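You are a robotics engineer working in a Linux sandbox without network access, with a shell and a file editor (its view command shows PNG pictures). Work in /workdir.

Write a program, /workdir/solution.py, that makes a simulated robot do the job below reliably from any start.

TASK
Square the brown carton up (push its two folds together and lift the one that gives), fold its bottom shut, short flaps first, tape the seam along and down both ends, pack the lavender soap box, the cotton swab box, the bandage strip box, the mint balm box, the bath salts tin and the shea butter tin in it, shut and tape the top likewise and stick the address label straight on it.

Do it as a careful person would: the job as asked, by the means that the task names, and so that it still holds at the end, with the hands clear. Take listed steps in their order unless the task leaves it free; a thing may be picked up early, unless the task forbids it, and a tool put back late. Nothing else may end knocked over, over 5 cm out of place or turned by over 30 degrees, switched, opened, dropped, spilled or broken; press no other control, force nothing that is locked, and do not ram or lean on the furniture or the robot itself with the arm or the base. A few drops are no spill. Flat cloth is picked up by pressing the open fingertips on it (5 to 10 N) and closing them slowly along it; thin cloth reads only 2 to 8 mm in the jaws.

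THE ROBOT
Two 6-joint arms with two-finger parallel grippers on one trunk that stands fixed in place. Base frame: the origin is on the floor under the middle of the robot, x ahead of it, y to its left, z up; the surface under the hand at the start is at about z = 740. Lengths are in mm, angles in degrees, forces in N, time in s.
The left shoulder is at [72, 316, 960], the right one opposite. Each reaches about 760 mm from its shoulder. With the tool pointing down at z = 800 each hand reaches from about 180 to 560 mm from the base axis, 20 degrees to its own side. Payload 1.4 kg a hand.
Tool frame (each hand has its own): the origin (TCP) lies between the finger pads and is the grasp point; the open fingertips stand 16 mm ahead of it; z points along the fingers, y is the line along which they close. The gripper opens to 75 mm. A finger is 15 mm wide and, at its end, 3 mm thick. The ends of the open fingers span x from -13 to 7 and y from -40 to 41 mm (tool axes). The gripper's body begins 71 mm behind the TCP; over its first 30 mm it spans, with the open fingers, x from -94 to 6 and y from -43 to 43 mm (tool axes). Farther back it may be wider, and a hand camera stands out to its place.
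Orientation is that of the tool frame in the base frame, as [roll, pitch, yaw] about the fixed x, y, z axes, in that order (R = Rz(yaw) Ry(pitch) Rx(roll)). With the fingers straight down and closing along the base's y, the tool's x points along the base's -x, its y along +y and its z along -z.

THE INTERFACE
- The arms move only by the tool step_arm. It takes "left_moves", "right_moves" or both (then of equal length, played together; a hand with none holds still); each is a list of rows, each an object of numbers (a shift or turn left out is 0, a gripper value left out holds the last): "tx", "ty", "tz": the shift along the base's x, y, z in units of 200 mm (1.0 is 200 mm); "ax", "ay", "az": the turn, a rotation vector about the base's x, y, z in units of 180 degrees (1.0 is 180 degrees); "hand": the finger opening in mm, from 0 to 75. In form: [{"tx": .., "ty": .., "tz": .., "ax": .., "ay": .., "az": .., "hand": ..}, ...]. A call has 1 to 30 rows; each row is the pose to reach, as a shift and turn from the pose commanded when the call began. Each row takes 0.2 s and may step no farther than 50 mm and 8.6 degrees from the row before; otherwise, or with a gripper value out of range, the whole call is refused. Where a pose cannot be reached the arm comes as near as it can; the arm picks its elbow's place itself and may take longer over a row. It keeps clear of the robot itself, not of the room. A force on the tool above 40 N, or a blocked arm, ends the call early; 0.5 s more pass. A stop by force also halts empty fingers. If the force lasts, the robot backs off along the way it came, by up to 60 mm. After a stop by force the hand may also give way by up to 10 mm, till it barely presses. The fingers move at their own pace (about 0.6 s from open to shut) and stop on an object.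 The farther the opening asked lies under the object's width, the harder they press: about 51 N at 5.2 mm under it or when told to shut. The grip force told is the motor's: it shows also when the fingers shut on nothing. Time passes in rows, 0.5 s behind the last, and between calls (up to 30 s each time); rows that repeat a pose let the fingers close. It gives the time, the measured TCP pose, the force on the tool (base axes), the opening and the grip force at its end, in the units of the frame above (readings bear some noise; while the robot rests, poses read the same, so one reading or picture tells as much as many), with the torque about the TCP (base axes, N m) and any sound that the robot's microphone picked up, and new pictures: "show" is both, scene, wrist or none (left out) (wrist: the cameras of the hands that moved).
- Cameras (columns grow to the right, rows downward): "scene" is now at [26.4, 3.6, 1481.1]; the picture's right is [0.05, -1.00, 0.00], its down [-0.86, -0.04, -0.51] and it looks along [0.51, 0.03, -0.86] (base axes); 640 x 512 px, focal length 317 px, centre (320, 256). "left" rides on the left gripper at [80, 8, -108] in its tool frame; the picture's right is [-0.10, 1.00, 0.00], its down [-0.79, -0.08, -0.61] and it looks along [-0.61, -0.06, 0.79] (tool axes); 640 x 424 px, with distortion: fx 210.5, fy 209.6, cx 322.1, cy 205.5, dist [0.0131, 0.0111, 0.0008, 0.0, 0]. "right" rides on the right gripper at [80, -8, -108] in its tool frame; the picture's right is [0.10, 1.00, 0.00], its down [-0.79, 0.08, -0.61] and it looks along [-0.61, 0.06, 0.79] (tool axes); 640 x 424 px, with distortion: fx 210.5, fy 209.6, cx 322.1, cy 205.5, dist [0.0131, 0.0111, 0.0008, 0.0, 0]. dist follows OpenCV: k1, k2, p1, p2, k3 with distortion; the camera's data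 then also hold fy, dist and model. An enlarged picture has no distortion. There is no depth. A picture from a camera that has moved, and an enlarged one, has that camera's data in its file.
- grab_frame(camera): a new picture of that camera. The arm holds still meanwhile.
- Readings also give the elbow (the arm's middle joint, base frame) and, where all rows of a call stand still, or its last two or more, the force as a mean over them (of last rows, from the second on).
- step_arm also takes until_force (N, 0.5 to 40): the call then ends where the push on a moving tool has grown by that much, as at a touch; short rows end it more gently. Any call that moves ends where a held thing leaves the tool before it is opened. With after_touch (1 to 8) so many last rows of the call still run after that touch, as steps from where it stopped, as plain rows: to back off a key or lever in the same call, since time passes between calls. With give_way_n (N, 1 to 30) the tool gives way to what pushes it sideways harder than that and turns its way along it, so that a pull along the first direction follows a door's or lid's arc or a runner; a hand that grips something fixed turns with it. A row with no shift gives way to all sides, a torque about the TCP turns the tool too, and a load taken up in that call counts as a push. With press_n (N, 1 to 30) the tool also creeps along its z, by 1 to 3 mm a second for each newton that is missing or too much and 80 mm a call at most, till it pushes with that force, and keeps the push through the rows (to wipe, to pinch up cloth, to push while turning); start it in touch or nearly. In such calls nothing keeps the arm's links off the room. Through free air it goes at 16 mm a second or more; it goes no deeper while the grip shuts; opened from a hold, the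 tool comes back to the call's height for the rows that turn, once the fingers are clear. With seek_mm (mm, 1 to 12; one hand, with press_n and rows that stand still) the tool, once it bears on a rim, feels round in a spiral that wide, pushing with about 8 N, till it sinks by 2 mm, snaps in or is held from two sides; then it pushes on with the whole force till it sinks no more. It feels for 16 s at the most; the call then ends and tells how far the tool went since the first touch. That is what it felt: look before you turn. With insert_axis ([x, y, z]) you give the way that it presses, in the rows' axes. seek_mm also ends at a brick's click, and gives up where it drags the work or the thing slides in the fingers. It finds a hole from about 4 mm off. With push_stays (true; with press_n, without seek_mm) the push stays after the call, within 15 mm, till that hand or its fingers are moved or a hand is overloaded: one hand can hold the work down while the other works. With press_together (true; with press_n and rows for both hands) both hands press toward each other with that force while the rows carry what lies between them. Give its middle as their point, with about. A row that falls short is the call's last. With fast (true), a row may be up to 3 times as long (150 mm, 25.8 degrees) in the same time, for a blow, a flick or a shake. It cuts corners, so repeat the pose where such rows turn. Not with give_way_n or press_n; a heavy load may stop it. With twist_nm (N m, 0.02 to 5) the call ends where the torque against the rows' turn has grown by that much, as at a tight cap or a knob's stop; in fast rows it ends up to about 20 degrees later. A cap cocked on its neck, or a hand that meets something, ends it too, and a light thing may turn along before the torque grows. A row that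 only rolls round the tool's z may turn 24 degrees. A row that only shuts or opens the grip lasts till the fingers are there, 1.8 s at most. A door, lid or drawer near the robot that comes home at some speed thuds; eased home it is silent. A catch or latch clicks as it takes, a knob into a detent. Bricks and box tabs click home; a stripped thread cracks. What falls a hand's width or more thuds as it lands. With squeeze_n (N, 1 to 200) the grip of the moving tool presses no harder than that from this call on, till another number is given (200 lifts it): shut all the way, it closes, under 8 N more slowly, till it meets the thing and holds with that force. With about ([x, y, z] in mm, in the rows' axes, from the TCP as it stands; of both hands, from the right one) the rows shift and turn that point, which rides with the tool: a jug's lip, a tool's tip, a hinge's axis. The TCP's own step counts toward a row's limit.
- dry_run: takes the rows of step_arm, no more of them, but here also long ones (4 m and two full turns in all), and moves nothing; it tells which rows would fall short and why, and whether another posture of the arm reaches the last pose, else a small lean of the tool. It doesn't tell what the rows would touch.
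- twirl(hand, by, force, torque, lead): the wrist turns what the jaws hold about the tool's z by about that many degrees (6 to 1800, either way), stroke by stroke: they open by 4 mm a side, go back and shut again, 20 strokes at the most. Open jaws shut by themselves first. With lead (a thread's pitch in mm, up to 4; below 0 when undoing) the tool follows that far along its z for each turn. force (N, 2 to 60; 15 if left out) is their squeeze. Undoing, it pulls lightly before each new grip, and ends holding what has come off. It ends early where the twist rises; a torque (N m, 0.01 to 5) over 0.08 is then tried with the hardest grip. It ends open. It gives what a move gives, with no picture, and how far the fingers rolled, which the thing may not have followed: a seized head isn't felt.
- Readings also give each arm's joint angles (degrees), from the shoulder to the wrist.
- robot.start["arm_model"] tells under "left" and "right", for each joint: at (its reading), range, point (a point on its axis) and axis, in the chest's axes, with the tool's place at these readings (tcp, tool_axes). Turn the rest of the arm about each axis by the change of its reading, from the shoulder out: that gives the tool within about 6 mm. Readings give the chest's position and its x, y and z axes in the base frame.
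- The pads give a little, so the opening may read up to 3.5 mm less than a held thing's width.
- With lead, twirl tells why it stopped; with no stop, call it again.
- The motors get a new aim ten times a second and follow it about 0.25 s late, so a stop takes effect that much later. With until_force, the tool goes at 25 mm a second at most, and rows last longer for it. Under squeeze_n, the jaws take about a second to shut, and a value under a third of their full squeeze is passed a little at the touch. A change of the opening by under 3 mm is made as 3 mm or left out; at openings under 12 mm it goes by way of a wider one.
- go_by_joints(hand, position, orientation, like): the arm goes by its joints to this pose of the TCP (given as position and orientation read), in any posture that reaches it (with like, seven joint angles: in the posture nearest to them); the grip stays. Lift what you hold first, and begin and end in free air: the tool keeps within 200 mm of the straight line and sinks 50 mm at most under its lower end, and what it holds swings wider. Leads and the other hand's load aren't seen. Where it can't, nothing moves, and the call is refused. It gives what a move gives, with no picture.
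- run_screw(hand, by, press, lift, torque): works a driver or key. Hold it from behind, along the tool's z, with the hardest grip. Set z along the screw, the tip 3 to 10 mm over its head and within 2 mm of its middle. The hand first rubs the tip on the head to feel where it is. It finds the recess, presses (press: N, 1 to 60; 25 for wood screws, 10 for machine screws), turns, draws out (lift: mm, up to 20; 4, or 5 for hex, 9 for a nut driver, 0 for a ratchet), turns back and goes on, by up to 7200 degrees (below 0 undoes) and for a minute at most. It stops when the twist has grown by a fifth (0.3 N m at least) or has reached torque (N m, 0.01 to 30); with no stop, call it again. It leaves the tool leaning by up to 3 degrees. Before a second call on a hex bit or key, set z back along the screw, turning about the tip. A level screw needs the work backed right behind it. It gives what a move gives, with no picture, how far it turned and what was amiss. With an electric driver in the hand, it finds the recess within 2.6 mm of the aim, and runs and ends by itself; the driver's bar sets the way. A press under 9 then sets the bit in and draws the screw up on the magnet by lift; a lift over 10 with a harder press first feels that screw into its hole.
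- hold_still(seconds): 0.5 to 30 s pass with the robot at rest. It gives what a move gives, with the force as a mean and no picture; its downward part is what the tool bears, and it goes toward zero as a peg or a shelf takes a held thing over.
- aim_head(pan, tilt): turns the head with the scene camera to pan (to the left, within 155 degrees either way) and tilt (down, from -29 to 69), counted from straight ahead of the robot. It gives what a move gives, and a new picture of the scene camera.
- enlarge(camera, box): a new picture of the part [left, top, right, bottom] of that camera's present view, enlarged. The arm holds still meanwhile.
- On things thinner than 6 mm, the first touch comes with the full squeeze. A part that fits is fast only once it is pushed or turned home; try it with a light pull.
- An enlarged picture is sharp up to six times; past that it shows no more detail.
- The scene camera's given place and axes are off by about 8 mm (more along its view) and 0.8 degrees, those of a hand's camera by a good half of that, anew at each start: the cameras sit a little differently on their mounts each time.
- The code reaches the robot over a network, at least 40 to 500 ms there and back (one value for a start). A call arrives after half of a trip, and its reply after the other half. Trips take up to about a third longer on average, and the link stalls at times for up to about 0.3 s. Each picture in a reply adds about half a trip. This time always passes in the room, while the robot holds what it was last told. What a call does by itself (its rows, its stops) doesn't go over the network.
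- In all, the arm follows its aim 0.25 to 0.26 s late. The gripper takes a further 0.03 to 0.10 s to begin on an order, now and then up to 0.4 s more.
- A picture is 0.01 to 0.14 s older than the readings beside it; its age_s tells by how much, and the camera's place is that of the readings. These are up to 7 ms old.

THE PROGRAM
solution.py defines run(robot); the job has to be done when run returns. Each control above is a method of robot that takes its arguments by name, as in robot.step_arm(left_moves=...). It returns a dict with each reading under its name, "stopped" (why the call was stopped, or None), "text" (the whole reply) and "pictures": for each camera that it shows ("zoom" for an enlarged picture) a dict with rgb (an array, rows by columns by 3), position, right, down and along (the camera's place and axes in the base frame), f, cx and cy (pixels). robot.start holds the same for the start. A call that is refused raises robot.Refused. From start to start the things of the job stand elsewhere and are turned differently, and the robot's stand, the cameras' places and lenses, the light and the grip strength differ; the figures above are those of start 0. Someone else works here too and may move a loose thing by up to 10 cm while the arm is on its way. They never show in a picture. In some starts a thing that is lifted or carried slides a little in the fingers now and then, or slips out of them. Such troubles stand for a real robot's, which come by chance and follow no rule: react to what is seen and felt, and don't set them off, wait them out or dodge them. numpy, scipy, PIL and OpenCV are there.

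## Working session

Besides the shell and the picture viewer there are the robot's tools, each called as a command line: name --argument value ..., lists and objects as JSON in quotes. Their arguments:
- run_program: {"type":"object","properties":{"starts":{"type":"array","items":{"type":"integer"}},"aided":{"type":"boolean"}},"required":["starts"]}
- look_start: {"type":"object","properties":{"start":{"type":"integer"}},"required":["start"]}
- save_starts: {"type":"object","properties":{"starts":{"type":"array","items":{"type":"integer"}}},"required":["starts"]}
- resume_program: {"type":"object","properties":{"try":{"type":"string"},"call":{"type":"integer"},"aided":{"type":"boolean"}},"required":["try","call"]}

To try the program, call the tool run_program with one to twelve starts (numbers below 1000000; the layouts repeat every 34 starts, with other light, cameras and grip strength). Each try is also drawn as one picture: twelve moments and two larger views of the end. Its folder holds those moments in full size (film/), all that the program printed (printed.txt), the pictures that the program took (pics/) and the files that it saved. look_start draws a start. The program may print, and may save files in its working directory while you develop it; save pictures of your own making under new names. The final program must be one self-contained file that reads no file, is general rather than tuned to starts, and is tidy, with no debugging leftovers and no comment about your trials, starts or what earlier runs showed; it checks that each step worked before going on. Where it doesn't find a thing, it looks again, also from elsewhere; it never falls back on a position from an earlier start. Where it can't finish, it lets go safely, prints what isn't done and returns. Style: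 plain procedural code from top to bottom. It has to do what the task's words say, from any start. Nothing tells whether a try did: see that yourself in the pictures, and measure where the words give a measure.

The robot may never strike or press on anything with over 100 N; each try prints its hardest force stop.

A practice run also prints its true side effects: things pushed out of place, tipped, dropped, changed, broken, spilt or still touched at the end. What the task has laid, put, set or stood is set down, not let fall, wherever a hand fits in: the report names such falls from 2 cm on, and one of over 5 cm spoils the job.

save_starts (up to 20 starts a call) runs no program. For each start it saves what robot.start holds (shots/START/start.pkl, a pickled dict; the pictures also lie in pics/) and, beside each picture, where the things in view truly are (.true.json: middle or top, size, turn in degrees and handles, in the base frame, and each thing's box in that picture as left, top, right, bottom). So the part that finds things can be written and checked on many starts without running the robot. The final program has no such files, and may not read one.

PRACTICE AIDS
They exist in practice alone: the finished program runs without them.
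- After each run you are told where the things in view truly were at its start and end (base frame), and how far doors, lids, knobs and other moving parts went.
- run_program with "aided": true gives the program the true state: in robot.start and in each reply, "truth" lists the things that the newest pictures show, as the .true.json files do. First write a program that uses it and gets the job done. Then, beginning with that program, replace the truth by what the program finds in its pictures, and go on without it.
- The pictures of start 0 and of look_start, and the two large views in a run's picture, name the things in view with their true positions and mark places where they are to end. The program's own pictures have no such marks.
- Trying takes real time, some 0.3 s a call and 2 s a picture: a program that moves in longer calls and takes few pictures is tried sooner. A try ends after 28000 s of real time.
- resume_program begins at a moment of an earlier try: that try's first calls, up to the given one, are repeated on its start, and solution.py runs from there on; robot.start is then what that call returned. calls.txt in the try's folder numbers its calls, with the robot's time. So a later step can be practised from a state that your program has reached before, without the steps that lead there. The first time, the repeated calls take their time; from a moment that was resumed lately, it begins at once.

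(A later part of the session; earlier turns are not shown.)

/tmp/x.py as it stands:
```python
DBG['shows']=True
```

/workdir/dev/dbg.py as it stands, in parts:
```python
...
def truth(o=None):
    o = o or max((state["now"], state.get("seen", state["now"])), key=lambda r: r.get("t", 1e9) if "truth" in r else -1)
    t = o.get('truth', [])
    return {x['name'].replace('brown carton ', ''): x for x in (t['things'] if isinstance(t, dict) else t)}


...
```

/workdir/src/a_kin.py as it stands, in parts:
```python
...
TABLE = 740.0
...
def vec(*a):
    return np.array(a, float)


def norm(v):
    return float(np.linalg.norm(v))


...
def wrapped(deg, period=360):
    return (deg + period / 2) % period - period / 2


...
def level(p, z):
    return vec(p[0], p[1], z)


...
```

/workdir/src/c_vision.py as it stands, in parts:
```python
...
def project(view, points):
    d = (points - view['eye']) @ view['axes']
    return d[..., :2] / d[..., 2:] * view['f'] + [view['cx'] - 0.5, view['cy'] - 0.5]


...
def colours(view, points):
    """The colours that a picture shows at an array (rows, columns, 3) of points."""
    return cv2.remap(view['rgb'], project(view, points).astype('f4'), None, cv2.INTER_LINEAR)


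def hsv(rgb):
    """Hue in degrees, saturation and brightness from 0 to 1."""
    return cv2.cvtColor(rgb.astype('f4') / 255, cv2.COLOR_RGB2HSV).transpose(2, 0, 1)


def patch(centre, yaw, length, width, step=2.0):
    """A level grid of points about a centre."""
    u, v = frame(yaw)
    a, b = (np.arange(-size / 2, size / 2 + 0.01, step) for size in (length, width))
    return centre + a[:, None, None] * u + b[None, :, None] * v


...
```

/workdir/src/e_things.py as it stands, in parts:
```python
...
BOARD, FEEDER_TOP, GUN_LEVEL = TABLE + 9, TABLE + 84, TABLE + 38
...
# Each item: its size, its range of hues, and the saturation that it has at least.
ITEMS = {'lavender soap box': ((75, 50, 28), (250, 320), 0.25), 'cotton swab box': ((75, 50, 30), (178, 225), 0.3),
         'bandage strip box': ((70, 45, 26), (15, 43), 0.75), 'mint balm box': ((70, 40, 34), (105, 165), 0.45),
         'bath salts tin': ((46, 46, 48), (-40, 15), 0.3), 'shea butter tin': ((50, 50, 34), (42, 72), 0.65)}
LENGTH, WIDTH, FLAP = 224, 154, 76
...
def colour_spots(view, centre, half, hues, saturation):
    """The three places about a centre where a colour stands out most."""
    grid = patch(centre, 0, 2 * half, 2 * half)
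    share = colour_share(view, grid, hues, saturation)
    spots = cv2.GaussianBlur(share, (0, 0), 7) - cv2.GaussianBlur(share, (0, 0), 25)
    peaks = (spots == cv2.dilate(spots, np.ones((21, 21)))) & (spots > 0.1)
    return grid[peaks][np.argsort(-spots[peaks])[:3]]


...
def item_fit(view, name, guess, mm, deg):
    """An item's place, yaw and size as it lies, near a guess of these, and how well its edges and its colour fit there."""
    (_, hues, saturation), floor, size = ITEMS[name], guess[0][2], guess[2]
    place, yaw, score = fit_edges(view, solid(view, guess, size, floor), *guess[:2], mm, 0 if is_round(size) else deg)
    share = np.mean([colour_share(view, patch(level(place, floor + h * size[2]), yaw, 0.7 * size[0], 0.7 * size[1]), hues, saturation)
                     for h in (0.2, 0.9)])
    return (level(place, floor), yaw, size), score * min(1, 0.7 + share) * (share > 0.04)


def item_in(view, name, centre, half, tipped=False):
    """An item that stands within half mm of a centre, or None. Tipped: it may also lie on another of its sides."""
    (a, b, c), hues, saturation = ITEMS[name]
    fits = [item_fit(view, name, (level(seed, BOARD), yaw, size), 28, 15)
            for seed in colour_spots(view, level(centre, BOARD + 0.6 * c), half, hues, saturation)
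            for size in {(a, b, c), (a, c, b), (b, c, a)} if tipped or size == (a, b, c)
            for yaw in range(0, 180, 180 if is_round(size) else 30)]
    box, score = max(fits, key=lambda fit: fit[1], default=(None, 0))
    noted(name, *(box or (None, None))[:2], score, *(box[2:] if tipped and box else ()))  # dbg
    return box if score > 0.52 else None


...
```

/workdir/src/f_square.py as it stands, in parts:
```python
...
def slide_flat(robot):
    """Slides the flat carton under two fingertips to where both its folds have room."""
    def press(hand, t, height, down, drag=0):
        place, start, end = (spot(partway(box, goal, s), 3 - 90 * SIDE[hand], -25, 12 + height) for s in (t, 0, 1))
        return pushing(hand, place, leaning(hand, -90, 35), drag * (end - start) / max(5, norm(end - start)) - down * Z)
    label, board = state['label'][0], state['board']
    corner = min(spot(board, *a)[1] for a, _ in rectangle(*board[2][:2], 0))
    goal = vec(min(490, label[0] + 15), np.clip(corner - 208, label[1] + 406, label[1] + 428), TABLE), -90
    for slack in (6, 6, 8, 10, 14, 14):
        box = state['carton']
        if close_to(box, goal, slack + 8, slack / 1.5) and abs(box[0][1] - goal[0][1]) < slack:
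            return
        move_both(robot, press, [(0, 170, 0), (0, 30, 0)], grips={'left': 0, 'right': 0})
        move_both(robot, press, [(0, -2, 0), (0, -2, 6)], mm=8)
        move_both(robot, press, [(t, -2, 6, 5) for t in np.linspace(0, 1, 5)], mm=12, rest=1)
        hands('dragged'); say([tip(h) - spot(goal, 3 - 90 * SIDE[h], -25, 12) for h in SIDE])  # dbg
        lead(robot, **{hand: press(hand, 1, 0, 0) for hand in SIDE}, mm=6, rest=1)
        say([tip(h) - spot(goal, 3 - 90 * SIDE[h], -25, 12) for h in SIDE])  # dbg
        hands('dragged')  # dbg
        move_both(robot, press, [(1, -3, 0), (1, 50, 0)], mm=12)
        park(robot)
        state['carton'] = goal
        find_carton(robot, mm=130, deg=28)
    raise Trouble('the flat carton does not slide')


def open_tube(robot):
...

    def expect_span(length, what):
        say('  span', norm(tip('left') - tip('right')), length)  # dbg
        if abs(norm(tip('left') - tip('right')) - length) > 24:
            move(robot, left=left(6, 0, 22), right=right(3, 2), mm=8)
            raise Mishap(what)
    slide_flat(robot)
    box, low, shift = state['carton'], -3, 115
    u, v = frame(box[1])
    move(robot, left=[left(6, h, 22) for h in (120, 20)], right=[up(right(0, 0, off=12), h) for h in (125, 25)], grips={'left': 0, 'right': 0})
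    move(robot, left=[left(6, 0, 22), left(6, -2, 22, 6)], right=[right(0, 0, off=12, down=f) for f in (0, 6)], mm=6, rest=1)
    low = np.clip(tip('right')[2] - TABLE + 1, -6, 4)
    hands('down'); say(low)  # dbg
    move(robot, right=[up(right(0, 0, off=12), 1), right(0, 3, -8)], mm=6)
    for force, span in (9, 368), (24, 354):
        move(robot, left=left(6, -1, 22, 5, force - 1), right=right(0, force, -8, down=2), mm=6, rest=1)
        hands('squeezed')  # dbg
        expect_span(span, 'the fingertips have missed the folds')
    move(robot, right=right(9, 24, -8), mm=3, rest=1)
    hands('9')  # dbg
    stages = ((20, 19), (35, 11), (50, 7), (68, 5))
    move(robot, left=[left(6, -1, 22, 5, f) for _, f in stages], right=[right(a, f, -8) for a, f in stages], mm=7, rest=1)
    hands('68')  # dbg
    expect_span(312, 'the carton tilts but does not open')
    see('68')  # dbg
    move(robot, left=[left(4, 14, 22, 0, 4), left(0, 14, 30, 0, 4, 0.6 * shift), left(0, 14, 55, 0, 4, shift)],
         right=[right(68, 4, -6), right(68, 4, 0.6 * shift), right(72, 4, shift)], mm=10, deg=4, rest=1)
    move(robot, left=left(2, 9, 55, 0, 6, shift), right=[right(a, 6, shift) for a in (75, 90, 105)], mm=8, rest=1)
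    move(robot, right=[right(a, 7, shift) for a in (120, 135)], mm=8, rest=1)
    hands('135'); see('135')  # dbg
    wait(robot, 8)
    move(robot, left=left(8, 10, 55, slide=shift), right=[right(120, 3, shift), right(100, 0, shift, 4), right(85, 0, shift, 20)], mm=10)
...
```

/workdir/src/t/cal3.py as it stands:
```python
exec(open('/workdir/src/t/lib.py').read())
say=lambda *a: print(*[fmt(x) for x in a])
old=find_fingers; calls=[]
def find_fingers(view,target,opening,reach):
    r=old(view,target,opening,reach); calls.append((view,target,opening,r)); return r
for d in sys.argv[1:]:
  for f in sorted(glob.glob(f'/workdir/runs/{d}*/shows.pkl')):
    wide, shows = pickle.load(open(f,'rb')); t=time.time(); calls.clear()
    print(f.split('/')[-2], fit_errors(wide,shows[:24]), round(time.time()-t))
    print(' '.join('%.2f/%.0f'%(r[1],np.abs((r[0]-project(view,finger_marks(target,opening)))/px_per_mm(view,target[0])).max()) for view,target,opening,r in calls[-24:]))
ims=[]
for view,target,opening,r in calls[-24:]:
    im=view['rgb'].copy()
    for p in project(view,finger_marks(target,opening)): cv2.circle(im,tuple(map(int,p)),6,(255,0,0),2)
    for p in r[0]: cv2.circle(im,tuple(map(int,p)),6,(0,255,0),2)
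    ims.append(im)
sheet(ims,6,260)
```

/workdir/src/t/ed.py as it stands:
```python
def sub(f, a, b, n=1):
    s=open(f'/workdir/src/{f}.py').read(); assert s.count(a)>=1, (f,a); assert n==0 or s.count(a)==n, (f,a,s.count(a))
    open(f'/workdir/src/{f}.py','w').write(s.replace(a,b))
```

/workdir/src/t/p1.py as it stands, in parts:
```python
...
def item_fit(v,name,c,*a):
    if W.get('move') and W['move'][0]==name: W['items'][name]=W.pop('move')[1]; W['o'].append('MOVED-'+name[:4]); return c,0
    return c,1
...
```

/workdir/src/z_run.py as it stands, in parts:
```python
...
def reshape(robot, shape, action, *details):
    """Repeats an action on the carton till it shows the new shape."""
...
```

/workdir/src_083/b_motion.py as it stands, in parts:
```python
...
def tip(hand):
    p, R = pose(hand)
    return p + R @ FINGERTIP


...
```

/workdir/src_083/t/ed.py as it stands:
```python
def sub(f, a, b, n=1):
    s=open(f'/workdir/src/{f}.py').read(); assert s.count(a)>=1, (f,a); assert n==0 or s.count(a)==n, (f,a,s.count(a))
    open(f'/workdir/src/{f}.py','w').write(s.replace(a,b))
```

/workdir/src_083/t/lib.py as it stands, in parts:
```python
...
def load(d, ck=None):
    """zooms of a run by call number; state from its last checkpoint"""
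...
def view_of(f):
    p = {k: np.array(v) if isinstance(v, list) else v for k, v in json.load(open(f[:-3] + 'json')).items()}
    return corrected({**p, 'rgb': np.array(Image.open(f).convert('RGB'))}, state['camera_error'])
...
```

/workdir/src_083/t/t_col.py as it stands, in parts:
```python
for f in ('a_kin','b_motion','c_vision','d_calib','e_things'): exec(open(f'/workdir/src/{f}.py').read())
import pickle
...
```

View /workdir/pics/m.png

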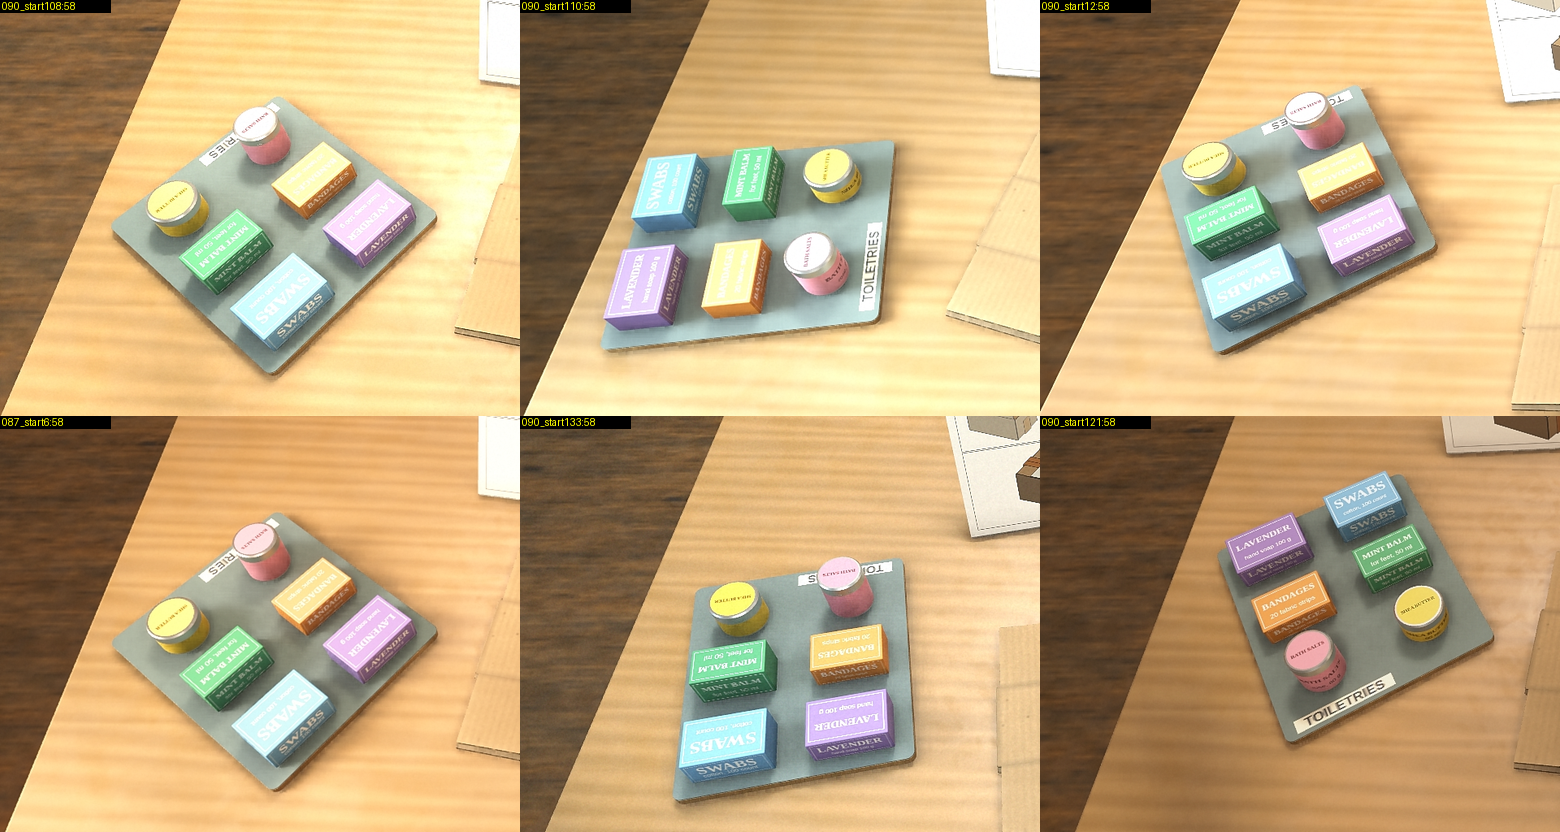

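```bash
cd /workdir/src/t; cat > mkset.py <<'E'
exec(open('/workdir/src/t/lib.py').read())
import re
S=[]
for d in sorted(glob.glob('/workdir/runs/0[789]*')+glob.glob('/workdir/runs/1*')):
    n=os.path.basename(d)
    if int(n[:3])<79 or not os.path.exists(d+'/log.txt') or not os.path.exists(d+'/truth.pkl'): continue
    s=open(d+'/log.txt').read()
    try: z,log=load(n)
    except Exception as e: print(n,e); continue
    l=re.findall(r'saw address label .*err \[(.*?)\]',s)
    if not l: continue
    off=np.r_[np.array(l[0].split(),float),0]
    for m in list(re.finditer(r'#(\d+)   saw (no )?lavender',s))[:1]:
        c=int(m.group(1))
        if c in z and c in log:
            T={k:log[c][k] for k in ITEMS if k in log[c]}
            if len(T)>=5: S.append((n,c,view_of(z[c]),T,off))
print([(a[0],a[1]) for a in S])
pickle.dump(S,open('/tmp/itemset.pkl','wb'))
E
python3 mkset.py
cat > it2.py <<'E'
exec(open('/workdir/src/t/lib.py').read())
from multiprocessing import Pool
S=pickle.load(open('/tmp/itemset.pkl','rb'))
if len(sys.argv)>1: exec(open(sys.argv[1]).read())
seen={}
for a in S: seen[a[0].split('start')[1]]=a
def one(a):
    n,c,view,T,off=a; out=n[4:].ljust(9)
    mid=np.mean([t['centre'] for t in T.values()],0)
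    for name in ITEMS:
        if name not in T: out+=' | '+' '*22; continue
        (A,B,C),hues,sat=ITEMS[name]; p=vec(*T[name]['centre'])+off
        fits=[item_fit(view,name,(level(seed,BOARD),yaw,(A,B,C)),28,15) for seed in colour_spots(view,level(mid,BOARD+0.6*C),220,hues,sat) for yaw in range(0,180,180 if A==B else 30)]
        ok=lambda f: norm((f[0][0]-p)[:2])<5 and (A==B or abs(wrapped(f[0][1]-T[name]['yaw'],180))<5)
        good=max([f[1] for f in fits if ok(f)],default=0); 
        near=max([f[1] for f in fits if not ok(f) and norm((f[0][0]-p)[:2])<45],default=0)
        far=max([f[1] for f in fits if norm((f[0][0]-p)[:2])>=45],default=0)
        out+=' | %s %2.0f n%2.0f f%2.0f %s'%(name[:4],100*good,100*near,100*far,'!!' if good<max(0.56,near+0.02,far+0.05) else '  ')
    return out
with Pool(2) as P:
    for o in P.imap(one,list(seen.values())): print(o)
E
time python3 it2.py
```

```text
090_start106 list index out of range
091_start106 list index out of range
[('079_start13', 261), ('079_start19', 273), ('079_start21', 252), ('079_start22', 261), ('079_start26', 282), ('079_start4', 310), ('083_start9', 294), ('086_start0', 256), ('086_start1', 250), ('086_start16', 249), ('086_start21', 257), ('086_start26', 293), ('086_start33', 319), ('087_start1', 58), ('087_start19', 58), ('087_start21', 58), ('087_start28', 58), ('087_start5', 58), ('087_start6', 58), ('090_start108', 58), ('090_start110', 58), ('090_start116', 58), ('090_start117', 58), ('090_start12', 58), ('090_start121', 58), ('090_start126', 58), ('090_start133', 58), ('090_start138', 58), ('090_start139', 58), ('090_start17', 58)]
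start13   | lave 71 n60 f 0    | cott 72 n55 f47    | band 78 n57 f47    | mint 71 n53 f 0    | bath 64 n 0 f 0    | shea 73 n 0 f 0   
start19   | lave 70 n56 f 0    | cott 71 n59 f 0    | band 72 n62 f 0    | mint 70 n60 f 0    | bath 63 n 0 f 0    | shea 72 n 0 f 0   
start21   | lave 73 n56 f 0    | cott 72 n60 f 0    | band 75 n59 f31    | mint 70 n53 f 0    | bath 63 n 0 f 0    | shea 64 n 0 f 0   
start22   | lave 74 n54 f 0    | cott 75 n59 f 0    | band 80 n58 f54    | mint 79 n58 f 0    | bath 61 n 0 f 0    | shea 67 n 0 f 0   
start26   | lave 78 n55 f 0    | cott 77 n57 f47    | band 78 n56 f38    | mint 74 n53 f 0    | bath 68 n 0 f 0    | shea 68 n 0 f 0   
start4    | lave 73 n55 f 0    | cott 72 n57 f 0    | band 80 n56 f37    | mint 74 n57 f 0    | bath 65 n 0 f 0    | shea 71 n 0 f 0   
start9    | lave 70 n53 f 0    | cott 74 n54 f 0    | band 77 n58 f 0    | mint 70 n55 f 0    | bath 63 n 0 f 0    | shea 64 n 0 f 0   
start0    | lave 77 n59 f 0    | cott 76 n60 f 0    | band 77 n64 f53    | mint 76 n66 f 0    | bath 63 n 0 f 0    | shea 61 n 0 f 0   
start1    | lave 72 n55 f 0    | cott 65 n55 f45    | band 62 n51 f44    | mint 74 n57 f 0    | bath 68 n 0 f 0    | shea 59 n 0 f44   
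start16   | lave 73 n64 f 0    | cott 76 n66 f 0    | band 73 n61 f47    | mint 76 n61 f 0    | bath 61 n 0 f37    | shea 60 n 0 f 0   
start33   | lave 72 n52 f 0    | cott 72 n55 f 0    | band 61 n44 f 0    | mint 76 n56 f 0    | bath 63 n 0 f 0    | shea 62 n 0 f 0   
start28   | lave 78 n57 f 0    | cott 77 n54 f 0    | band 70 n48 f40    | mint 80 n56 f 0    | bath 63 n 0 f 0    | shea 61 n 0 f43   
start5    | lave 70 n54 f 0    | cott 75 n58 f 0    | band 78 n55 f32    | mint 71 n55 f 0    | bath 61 n 0 f36    | shea 65 n 0 f 0   
start6    | lave 73 n53 f 0    | cott  0 n 0 f 0 !! | band 60 n46 f32    | mint 69 n52 f 0    | bath 62 n 0 f38    | shea 63 n 0 f 0   
start108  | lave 55 n48 f 0 !! | cott 59 n52 f 0    | band 59 n47 f33    | mint 73 n55 f 0    | bath 59 n 0 f 0    | shea 58 n 0 f 0   
start110  | lave 71 n45 f 0    | cott 75 n50 f 0    | band 61 n51 f30    | mint 77 n50 f 0    | bath 61 n 0 f31    | shea 68 n 0 f 0   
start116  | lave 76 n55 f 0    | cott 75 n53 f 0    | band 81 n55 f35    | mint 79 n54 f 0    | bath 65 n 0 f 0    | shea 67 n 0 f 0   
start117  | lave 77 n50 f 0    | cott 77 n54 f 0    | band 82 n55 f50    | mint 78 n56 f 0    | bath 68 n 0 f 0    | shea 72 n 0 f 0   
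start12   | lave 64 n55 f 0    | cott 62 n54 f 0    | band 61 n52 f38    | mint 78 n61 f40    | bath 63 n 0 f 0    | shea 64 n 0 f 0   
start121  | lave 70 n59 f 0    | cott 75 n62 f 0    | band 79 n70 f42    | mint 72 n60 f45    | bath 64 n 0 f 0    | shea 73 n 0 f 0   
start126  | lave 73 n48 f 0    | cott 75 n59 f 0    | band 81 n56 f 0    | mint 76 n54 f 0    | bath 65 n 0 f 0    | shea 68 n 0 f 0   
start133  | lave 72 n56 f 0    | cott 74 n60 f 0    | band 61 n51 f 0    | mint 78 n60 f 0    | bath 62 n 0 f 0    | shea 63 n 0 f45   
start138  | lave 72 n55 f 0    | cott 73 n54 f 0    | band 75 n58 f34    | mint 75 n55 f 0    | bath 63 n 0 f 0    | shea 71 n 0 f 0   
start139  | lave 72 n52 f 0    | cott 74 n56 f 0    | band 72 n54 f30    | mint 74 n57 f 0    | bath 64 n 0 f 0    | shea 66 n 0 f 0   
start17   | lave 72 n58 f 0    | cott 74 n56 f 0    | band 79 n59 f45    | mint 75 n58 f 0    | bath 63 n 0 f37    | shea 66 n 0 f 0   
real	0m19.240s
user	0m34.405s
sys	0m2.633s
```

```bash
cd /workdir/src/t; cat > it3.py <<'E'
exec(open('/workdir/src/t/lib.py').read())
S=pickle.load(open('/tmp/itemset.pkl','rb'))
seen={}
for a in S: seen[a[0].split('start')[1]]=a
for n,c,view,T,off in seen.values():
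    out=n[9:].ljust(4)
    for name in ITEMS:
        (A,B,C),hues,sat=ITEMS[name]; p=vec(*T[name]['centre'])+off; yaw=T[name]['yaw']
        top=cv2.convexHull(project(view,patch(level(p,BOARD+C),yaw,*((A,B) if A!=B else (.8*A,.8*A))).reshape(-1,3)).astype('i4'))
        foot=cv2.convexHull(project(view,patch(level(p,BOARD+2),yaw,*((A-4,B-4) if A!=B else (.7*A,.7*A))).reshape(-1,3)).astype('i4'))
        mt=cv2.fillConvexPoly(np.zeros(view['rgb'].shape[:2],'u1'),top,1); mf=cv2.fillConvexPoly(mt*0,foot,1)
        f=lambda m: hsv(np.median(view['rgb'][m],0)[None,None]).ravel()*[1,100,100]
        out+=' | %3.0f %2.0f / %3.0f %2.0f'%(*f(mt>0)[:2],*f((mf>0)&(cv2.dilate(mt,np.ones((7,7)))==0))[:2])
    mid=np.mean([t['centre'] for t in T.values()],0)+off
    out+=' | board %3.0f %2.0f'%tuple(hsv(np.median(colours(view,patch(level(mid,BOARD),T[name]['yaw'],200,240)).reshape(-1,3),0)[None,None]).ravel()[:2]*[1,100])
    out+=' table %3.0f %2.0f'%tuple(hsv(np.median(colours(view,patch(level(mid+vec(220,0,0),TABLE),0,40,140)).reshape(-1,3),0)[None,None]).ravel()[:2]*[1,100])
    print(out)
E
python3 it3.py
```

```text
13   | 290 25 / 311 24 | 202 27 / 192 25 |  30 64 /  26 70 | 124 35 / 116 38 | 358 30 /   6 40 |  49 62 /  45 55 | board  68 17 table  32 53
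19   | 265 28 / 273 26 | 200 31 / 203 38 |  38 47 /  27 65 | 142 40 / 133 42 | 337 17 / 359 28 |  58 45 /  41 46 | board 130  9 table  35 44
21   | 256 33 / 254 37 | 200 37 / 205 41 |  36 53 /  29 70 | 150 45 / 135 45 | 334 26 / 351 31 |  52 63 /  48 63 | board 154 12 table  35 39
22   | 274 27 / 314 24 | 203 36 / 198 27 |  35 52 /  27 70 | 136 39 / 132 41 | 350 21 /   4 43 |  53 58 /  49 63 | board  77 13 table  33 50
26   | 264 30 / 266 32 | 201 35 / 200 35 |  36 52 /  28 73 | 143 44 / 126 43 | 335 20 / 356 35 |  58 50 /  46 67 | board 111 10 table  34 46
4    | 286 26 / 311 26 | 204 29 / 196 28 |  30 62 /  25 75 | 129 37 / 116 40 | 354 29 /   5 40 |  49 61 /  38 61 | board  63 15 table  32 54
9    | 269 28 / 275 27 | 202 36 / 203 38 |  32 59 /  27 72 | 135 40 / 139 45 | 351 28 /   0 38 |  49 68 /  45 71 | board  86 12 table  35 49
0    | 273 27 / 273 30 | 196 28 / 204 34 |  40 50 /  28 70 | 140 38 / 132 37 | 338 18 / 352 36 |  52 67 /  51 49 | board 106  9 table  31 44
1    | 288 22 / 296 25 | 180 15 / 199 31 |  49 39 /  25 69 | 130 34 / 121 38 | 335  7 /   5 39 |  60 36 /  42 65 | board  60 11 table  34 50
16   | 283 26 / 298 26 | 200 26 / 200 30 |  36 46 /  25 72 | 131 35 / 132 38 | 348 19 /   1 41 |  54 49 /  44 71 | board  55  9 table  30 50
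33   | 261 20 / 270 29 | 186 25 / 200 39 |  51 31 /  30 65 | 145 42 / 146 50 | 300  5 / 356 31 |  65 36 /  54 61 | board 157 13 table  39 38
28   | 273 25 / 264 31 | 195 28 / 203 39 |  42 45 /  27 69 | 140 39 / 135 43 | 339 12 / 358 34 |  59 44 /  51 42 | board 105 10 table  34 44
5    | 287 23 / 325 25 | 195 29 / 187 17 |  33 59 /  26 71 | 128 39 / 127 42 |   1 29 /   9 45 |  49 65 /  43 54 | board  75 18 table  34 52
6    | 296 19 / 338 27 | 178 14 / 180 10 |  45 37 /  23 65 | 128 35 / 135 41 |   0 12 /  10 47 |  59 38 /  50 65 | board  60 11 table  32 53
108  | 298 12 / 311 25 | 180 15 / 190 22 |  59 25 /  27 67 | 134 35 / 135 43 |  60  0 /   7 39 |  60 33 /  52 66 | board  97 10 table  43 40
110  | 271 17 / 315 17 | 182 24 / 202 41 |  59 25 /  29 66 | 142 39 / 137 41 |   0  0 /   3 33 |  60 36 /  45 54 | board 130  7 table  35 46
116  | 295 24 / 284 29 | 196 26 / 165 22 |  34 59 /  27 71 | 128 37 / 134 41 | 357 27 /   5 45 |  50 61 /  49 68 | board  57 18 table  30 53
117  | 273 28 / 305 25 | 204 33 / 203 35 |  35 57 /  25 76 | 132 38 / 122 37 | 348 24 /   6 40 |  48 68 /  40 67 | board  60 15 table  30 54
12   | 291 15 / 313 24 | 180 17 / 193 24 |  59 27 /  26 65 | 144 38 / 145 44 |   0  0 /   3 41 |  60 30 /  57 62 | board  94  4 table  36 45
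121  | 290 25 / 310 27 | 201 28 / 196 28 |  31 61 /  26 74 | 126 35 / 116 39 | 358 29 /   6 40 |  49 57 /  36 51 | board  63 16 table  31 52
126  | 268 29 / 275 28 | 202 39 / 203 41 |  33 63 /  28 75 | 139 44 / 134 44 | 351 27 / 359 35 |  51 65 /  44 64 | board 100 11 table  35 47
133  | 269 24 / 272 28 | 183 28 / 203 41 |  44 46 /  29 64 | 142 42 / 144 46 | 330 13 /   0 35 |  60 54 /  52 63 | board 116 10 table  34 43
138  | 262 30 / 297 24 | 202 36 / 197 37 |  38 45 /  26 69 | 145 42 / 125 40 | 328 15 /   1 36 |  61 46 /  46 48 | board 134  9 table  35 45
139  | 268 28 / 277 28 | 200 34 / 204 39 |  39 47 /  25 64 | 139 40 / 142 41 | 341 18 /   3 40 |  58 51 /  46 56 | board 100  8 table  33 45
17   | 280 25 / 317 25 | 200 35 / 191 31 |  32 62 /  26 74 | 129 40 / 125 41 | 357 29 /   4 43 |  48 69 /  46 74 | board  67 17 table  34 53
```

```bash
cd /workdir/src; cat > /tmp/e.py <<'E'
exec(open('/workdir/src/t/ed.py').read())
sub('e_things', "(250, 320), 0.25)", "(245, 328), 0.18)")
sub('e_things', "(178, 225), 0.3)", "(172, 225), 0.24)")
sub('e_things', "(15, 43), 0.75)", "(15, 43), 0.72)")
sub('e_things', "(105, 165), 0.45)", "(105, 165), 0.42)")
sub('e_things', "(-40, 15), 0.3)", "(-35, 18), 0.3)")
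sub('e_things', "(42, 72), 0.65)", "(42, 72), 0.6)")
sub('e_things', "(spots > 0.1)", "(spots > 0.03)")
sub('e_things', "score * min(1, 0.7 + share) * (share > 0.04)", "score * min(1, 0.7 + 1.5 * share) * (share > 0.03)")
E
python3 /tmp/e.py; python3 t/it2.py
```

```text
start13   | lave 71 n60 f 0    | cott 72 n51 f54    | band 78 n57 f52    | mint 71 n53 f 0    | bath 64 n 0 f 0    | shea 73 n 0 f 0   
start19   | lave 70 n58 f 0    | cott 71 n59 f 0    | band 77 n66 f37    | mint 70 n60 f 0    | bath 63 n 0 f 0    | shea 72 n 0 f 0   
start21   | lave 73 n56 f 0    | cott 72 n60 f46    | band 75 n59 f34    | mint 70 n53 f 0    | bath 63 n 0 f 0    | shea 64 n 0 f 0   
start22   | lave 74 n54 f 0    | cott 75 n59 f 0    | band 79 n59 f54    | mint 79 n58 f 0    | bath 61 n 0 f 0    | shea 67 n 0 f 0   
start26   | lave 78 n55 f 0    | cott 77 n57 f50    | band 78 n56 f39    | mint 75 n53 f 0    | bath 68 n 0 f 0    | shea 68 n 0 f 0   
start4    | lave 73 n55 f 0    | cott 72 n56 f 0    | band 80 n57 f41    | mint 74 n57 f 0    | bath 65 n 0 f 0    | shea 71 n 0 f 0   
start9    | lave 70 n53 f 0    | cott 74 n56 f 0    | band 77 n58 f34    | mint 70 n55 f 0    | bath 63 n 0 f 0    | shea 64 n 0 f 0   
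start0    | lave 77 n59 f 0    | cott 76 n60 f 0    | band 80 n67 f55    | mint 76 n66 f 0    | bath 63 n 0 f 0    | shea 61 n 0 f35   
start1    | lave 72 n55 f 0    | cott 70 n55 f 0    | band 68 n55 f49    | mint 74 n57 f 0    | bath 68 n 0 f 0    | shea 68 n 0 f49   
start16   | lave 73 n64 f 0    | cott 76 n66 f 0    | band 79 n65 f49    | mint 76 n61 f 0    | bath 61 n 0 f38    | shea 60 n 0 f 0   
start33   | lave 72 n55 f 0    | cott 72 n55 f 0    | band 65 n49 f51    | mint 76 n56 f 0    | bath 63 n 0 f 0    | shea 62 n 0 f41   
start28   | lave 78 n57 f 0    | cott 77 n54 f 0    | band 79 n54 f44    | mint 80 n56 f 0    | bath 63 n 0 f 0    | shea 61 n 0 f49   
start5    | lave 70 n53 f 0    | cott 75 n58 f 0    | band 78 n55 f36    | mint 71 n52 f 0    | bath 61 n 0 f38    | shea 65 n 0 f 0   
start6    | lave 73 n54 f 0    | cott 68 n50 f 0    | band 64 n52 f35    | mint 69 n52 f 0    | bath 62 n 0 f41    | shea 63 n 0 f45   
start108  | lave 71 n55 f 0    | cott 73 n58 f 0    | band 63 n53 f33    | mint 73 n57 f 0    | bath 59 n 0 f 0    | shea 61 n 0 f23   
start110  | lave 74 n48 f 0    | cott 75 n50 f36    | band 64 n58 f34    | mint 77 n51 f 0    | bath 63 n 0 f 0    | shea 70 n 0 f15   
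start116  | lave 76 n55 f 0    | cott 75 n53 f 0    | band 81 n55 f37    | mint 79 n53 f 0    | bath 65 n 0 f33    | shea 67 n 0 f 0   
start117  | lave 77 n50 f 0    | cott 77 n61 f 0    | band 82 n55 f55    | mint 78 n56 f 0    | bath 68 n 0 f 0    | shea 72 n 0 f 0   
start12   | lave 72 n60 f 0    | cott 71 n64 f 0    | band 66 n57 f38    | mint 78 n61 f 0    | bath 63 n 0 f35    | shea 66 n 0 f40   
start121  | lave 70 n59 f 0    | cott 75 n62 f 0    | band 79 n70 f46    | mint 72 n63 f44    | bath 64 n 0 f 0    | shea 73 n 0 f 0   
start126  | lave 73 n48 f 0    | cott 75 n59 f 0    | band 81 n56 f40    | mint 76 n54 f 0    | bath 65 n 0 f 0    | shea 68 n 0 f 0   
start133  | lave 72 n56 f31    | cott 74 n60 f 0    | band 65 n58 f32    | mint 78 n58 f 0    | bath 62 n 0 f 0    | shea 63 n 0 f52   
start138  | lave 72 n55 f48    | cott 73 n55 f46    | band 80 n61 f35    | mint 75 n56 f 0    | bath 63 n 0 f 0    | shea 71 n 0 f 0   
start139  | lave 72 n51 f 0    | cott 74 n55 f 0    | band 78 n59 f30    | mint 74 n57 f 0    | bath 64 n 0 f 0    | shea 66 n 0 f 0   
start17   | lave 72 n56 f 0    | cott 74 n56 f 0    | band 79 n59 f45    | mint 75 n58 f 0    | bath 63 n 0 f 0    | shea 66 n 0 f 0   
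```

```bash
cd /workdir; grep -hE "saw (lav|cot|band|mint|bath|shea)" runs/08[3-7]*/log.txt | awk '{for(i=1;i<=NF;i++) if($i=="score" && $(i+1)<0.6) print}' | cut -c1-130 | head -40
```

```text
#345   saw cotton swab box [543.1 264] 12.7 score 0.43 0.26 err [24.1 18] -50.3
#347   saw cotton swab box [535.5 267.5] -14.4 score 0.47 0.41 err [16.5 21.5] -77.4
#350   saw cotton swab box [541.2 264] 13.3 score 0.40 0.19 err [22.2 18] -49.7
#301   saw lavender soap box [551.2 343.5] 71.8 score 0.50 err [-5.8 -19.5] -1.2
#301   saw lavender soap box [556.6 361] 72.3 score 0.55 err [-0.4 -2] -0.7
#370   saw bandage strip box [741 273.3] 28.1 score 0.30 err [361 226.3] -39.9
#375   saw mint balm box [670.2 440.8] 70.5 score 0.58 err [-0.8 -2.2] -2.5
#400   saw bath salts tin [712.5 311.3] 0.0 score 0.58 err [-1.5 -2.7] -73.0
#415   saw bath salts tin [582.1 317.8] 0.0 score 0.41 err [-34.9 -18.2] -76.0
#437   saw bath salts tin [614.3 330.5] 70.6 score 0.48 err [-2.7 -5.5] -5.4
#462   saw shea butter tin [745.4 416.3] 0.0 score 0.58 err [-1.6 -2.7] -73.0
#476   saw shea butter tin [561.4 361.7] 0.0 score 0.53 err [1.4 -0.3] -73.0
#290   saw bandage strip box [514.1 363.8] -2.1 score 0.25 err [22.1 40.8] -0.1
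#323   saw bath salts tin [514.1 460.3] 0.0 score 0.59 err [4.1 -1.7] 2.0
#336   saw shea butter tin [404.9 462.5] 0.0 score 0.53 err [4.9 -2.5] 2.0
#255   saw shea butter tin [561.7 370.7] 0.0 score 0.59 err [-2.3 -2.3] 75.0
#278   saw bandage strip box [583.7 499.7] 106.2 score 0.59 err [4.7 8.7] 0.2
#285   saw bandage strip box [533.7 465.9] 94.4 score 0.58 err [-2.3 -1.1] -0.6
#305   saw lavender soap box [664.8 524.4] 102.7 score 0.46 err [7.8 12.4] -2.3
#339   saw lavender soap box [588.4 503.4] 104.4 score 0.41 err [6.4 11.4] -0.6
#380   saw mint balm box [594.2 436.5] 90.1 score 0.55 err [-1.8 -1.5] -0.9
#393   saw shea butter tin [561.2 370.7] 0.0 score 0.52 err [-2.8 -2.3] 75.0
#259   saw lavender soap box [505 339] 91.8 score 0.57 err [0 0] -1.2
#272   saw cotton swab box [498.7 448.8] 92.8 score 0.59 err [-0.3 -0.2] -0.2
#297   saw mint balm box [600 458.9] 88.4 score 0.00 err [95 16.9] -4.6
#318   saw bath salts tin [668.6 347.9] 0.0 score 0.55 err [-1.4 -0.1] 87.0
#331   saw bath salts tin [506.6 336.9] 0.0 score 0.59 err [-1.4 -0.1] 86.0
#344   saw shea butter tin [662.5 457.3] 0.0 score 0.58 err [-1.5 -0.7] 87.0
#355   saw shea butter tin [507.2 335.5] 0.0 score 0.55 err [-1.8 -0.5] 87.0
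#261   saw bath salts tin [416.9 560.2] 0.0 score 0.57 err [1.9 -2.8] -74.0
#280   saw cotton swab box [545.9 414.3] 73.3 score 0.58 err [2.9 -0.7] -0.7
#317   saw bath salts tin [417.4 561.2] 0.0 score 0.52 err [2.4 -1.8] -74.0
#329   saw shea butter tin [387.6 455.3] 0.0 score 0.55 err [2.6 -1.7] -74.0
#347   saw lavender soap box [746.3 421.4] 35.1 score 0.59 err [0.3 0.4] 1.1
#360   saw lavender soap box [623.3 406.7] 35.0 score 0.59 err [-0.7 -0.3] 0.0
#372   saw shea butter tin [562 495] 0.0 score 0.56 err [-1 -1] -34.0
#398   saw bath salts tin [566.4 496.1] 0.0 score 0.51 err [2.4 2.1] -34.0
#407   saw bath salts tin [565.3 495.5] 0.0 score 0.50 err [1.3 1.5] -34.0
#385   saw bath salts tin [677.5 289.6] 0.0 score 0.59 err [3.5 -0.4] 64.0
#396   saw bath salts tin [484.2 315] 0.0 score 0.57 err [3.2 -1] 65.0
```

```bash
cd /workdir/src; cat > /tmp/e.py <<'E'
exec(open('/workdir/src/t/ed.py').read())
sub('e_things', "return box if score > 0.52 else None", "return box if score > (0.52 if a == b else 0.56) else None")
sub('f_square', "drag * (end - start) / max(5, norm(end - start))", "drag * (end - start) / max(20, norm(end - start))")
sub('f_square', "[(t, -2, 6, 5) for t in np.linspace(0, 1, 5)]", "[(t, -2, 6, 4) for t in np.linspace(0, 1, 5)]")
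sub('f_square', '''    def expect_span(length, what):
        say('  span', norm(tip('left') - tip('right')), length)  # dbg
        if abs(norm(tip('left') - tip('right')) - length) > 24:''', '''    def expect_span(length, what):
        say('  span', norm(tip('left') - tip('right')), length)  # dbg
        if abs(norm(tip('left') - tip('right')) - length) > 18:''')
sub('f_square', "(9, 368), (24, 354)", "(9, 370), (24, 356)")
sub('f_square', "expect_span(312,", "expect_span(310,")
E
python3 /tmp/e.py; python3 mk.py quiet /tmp/x.py
```

```text
(no output)
```

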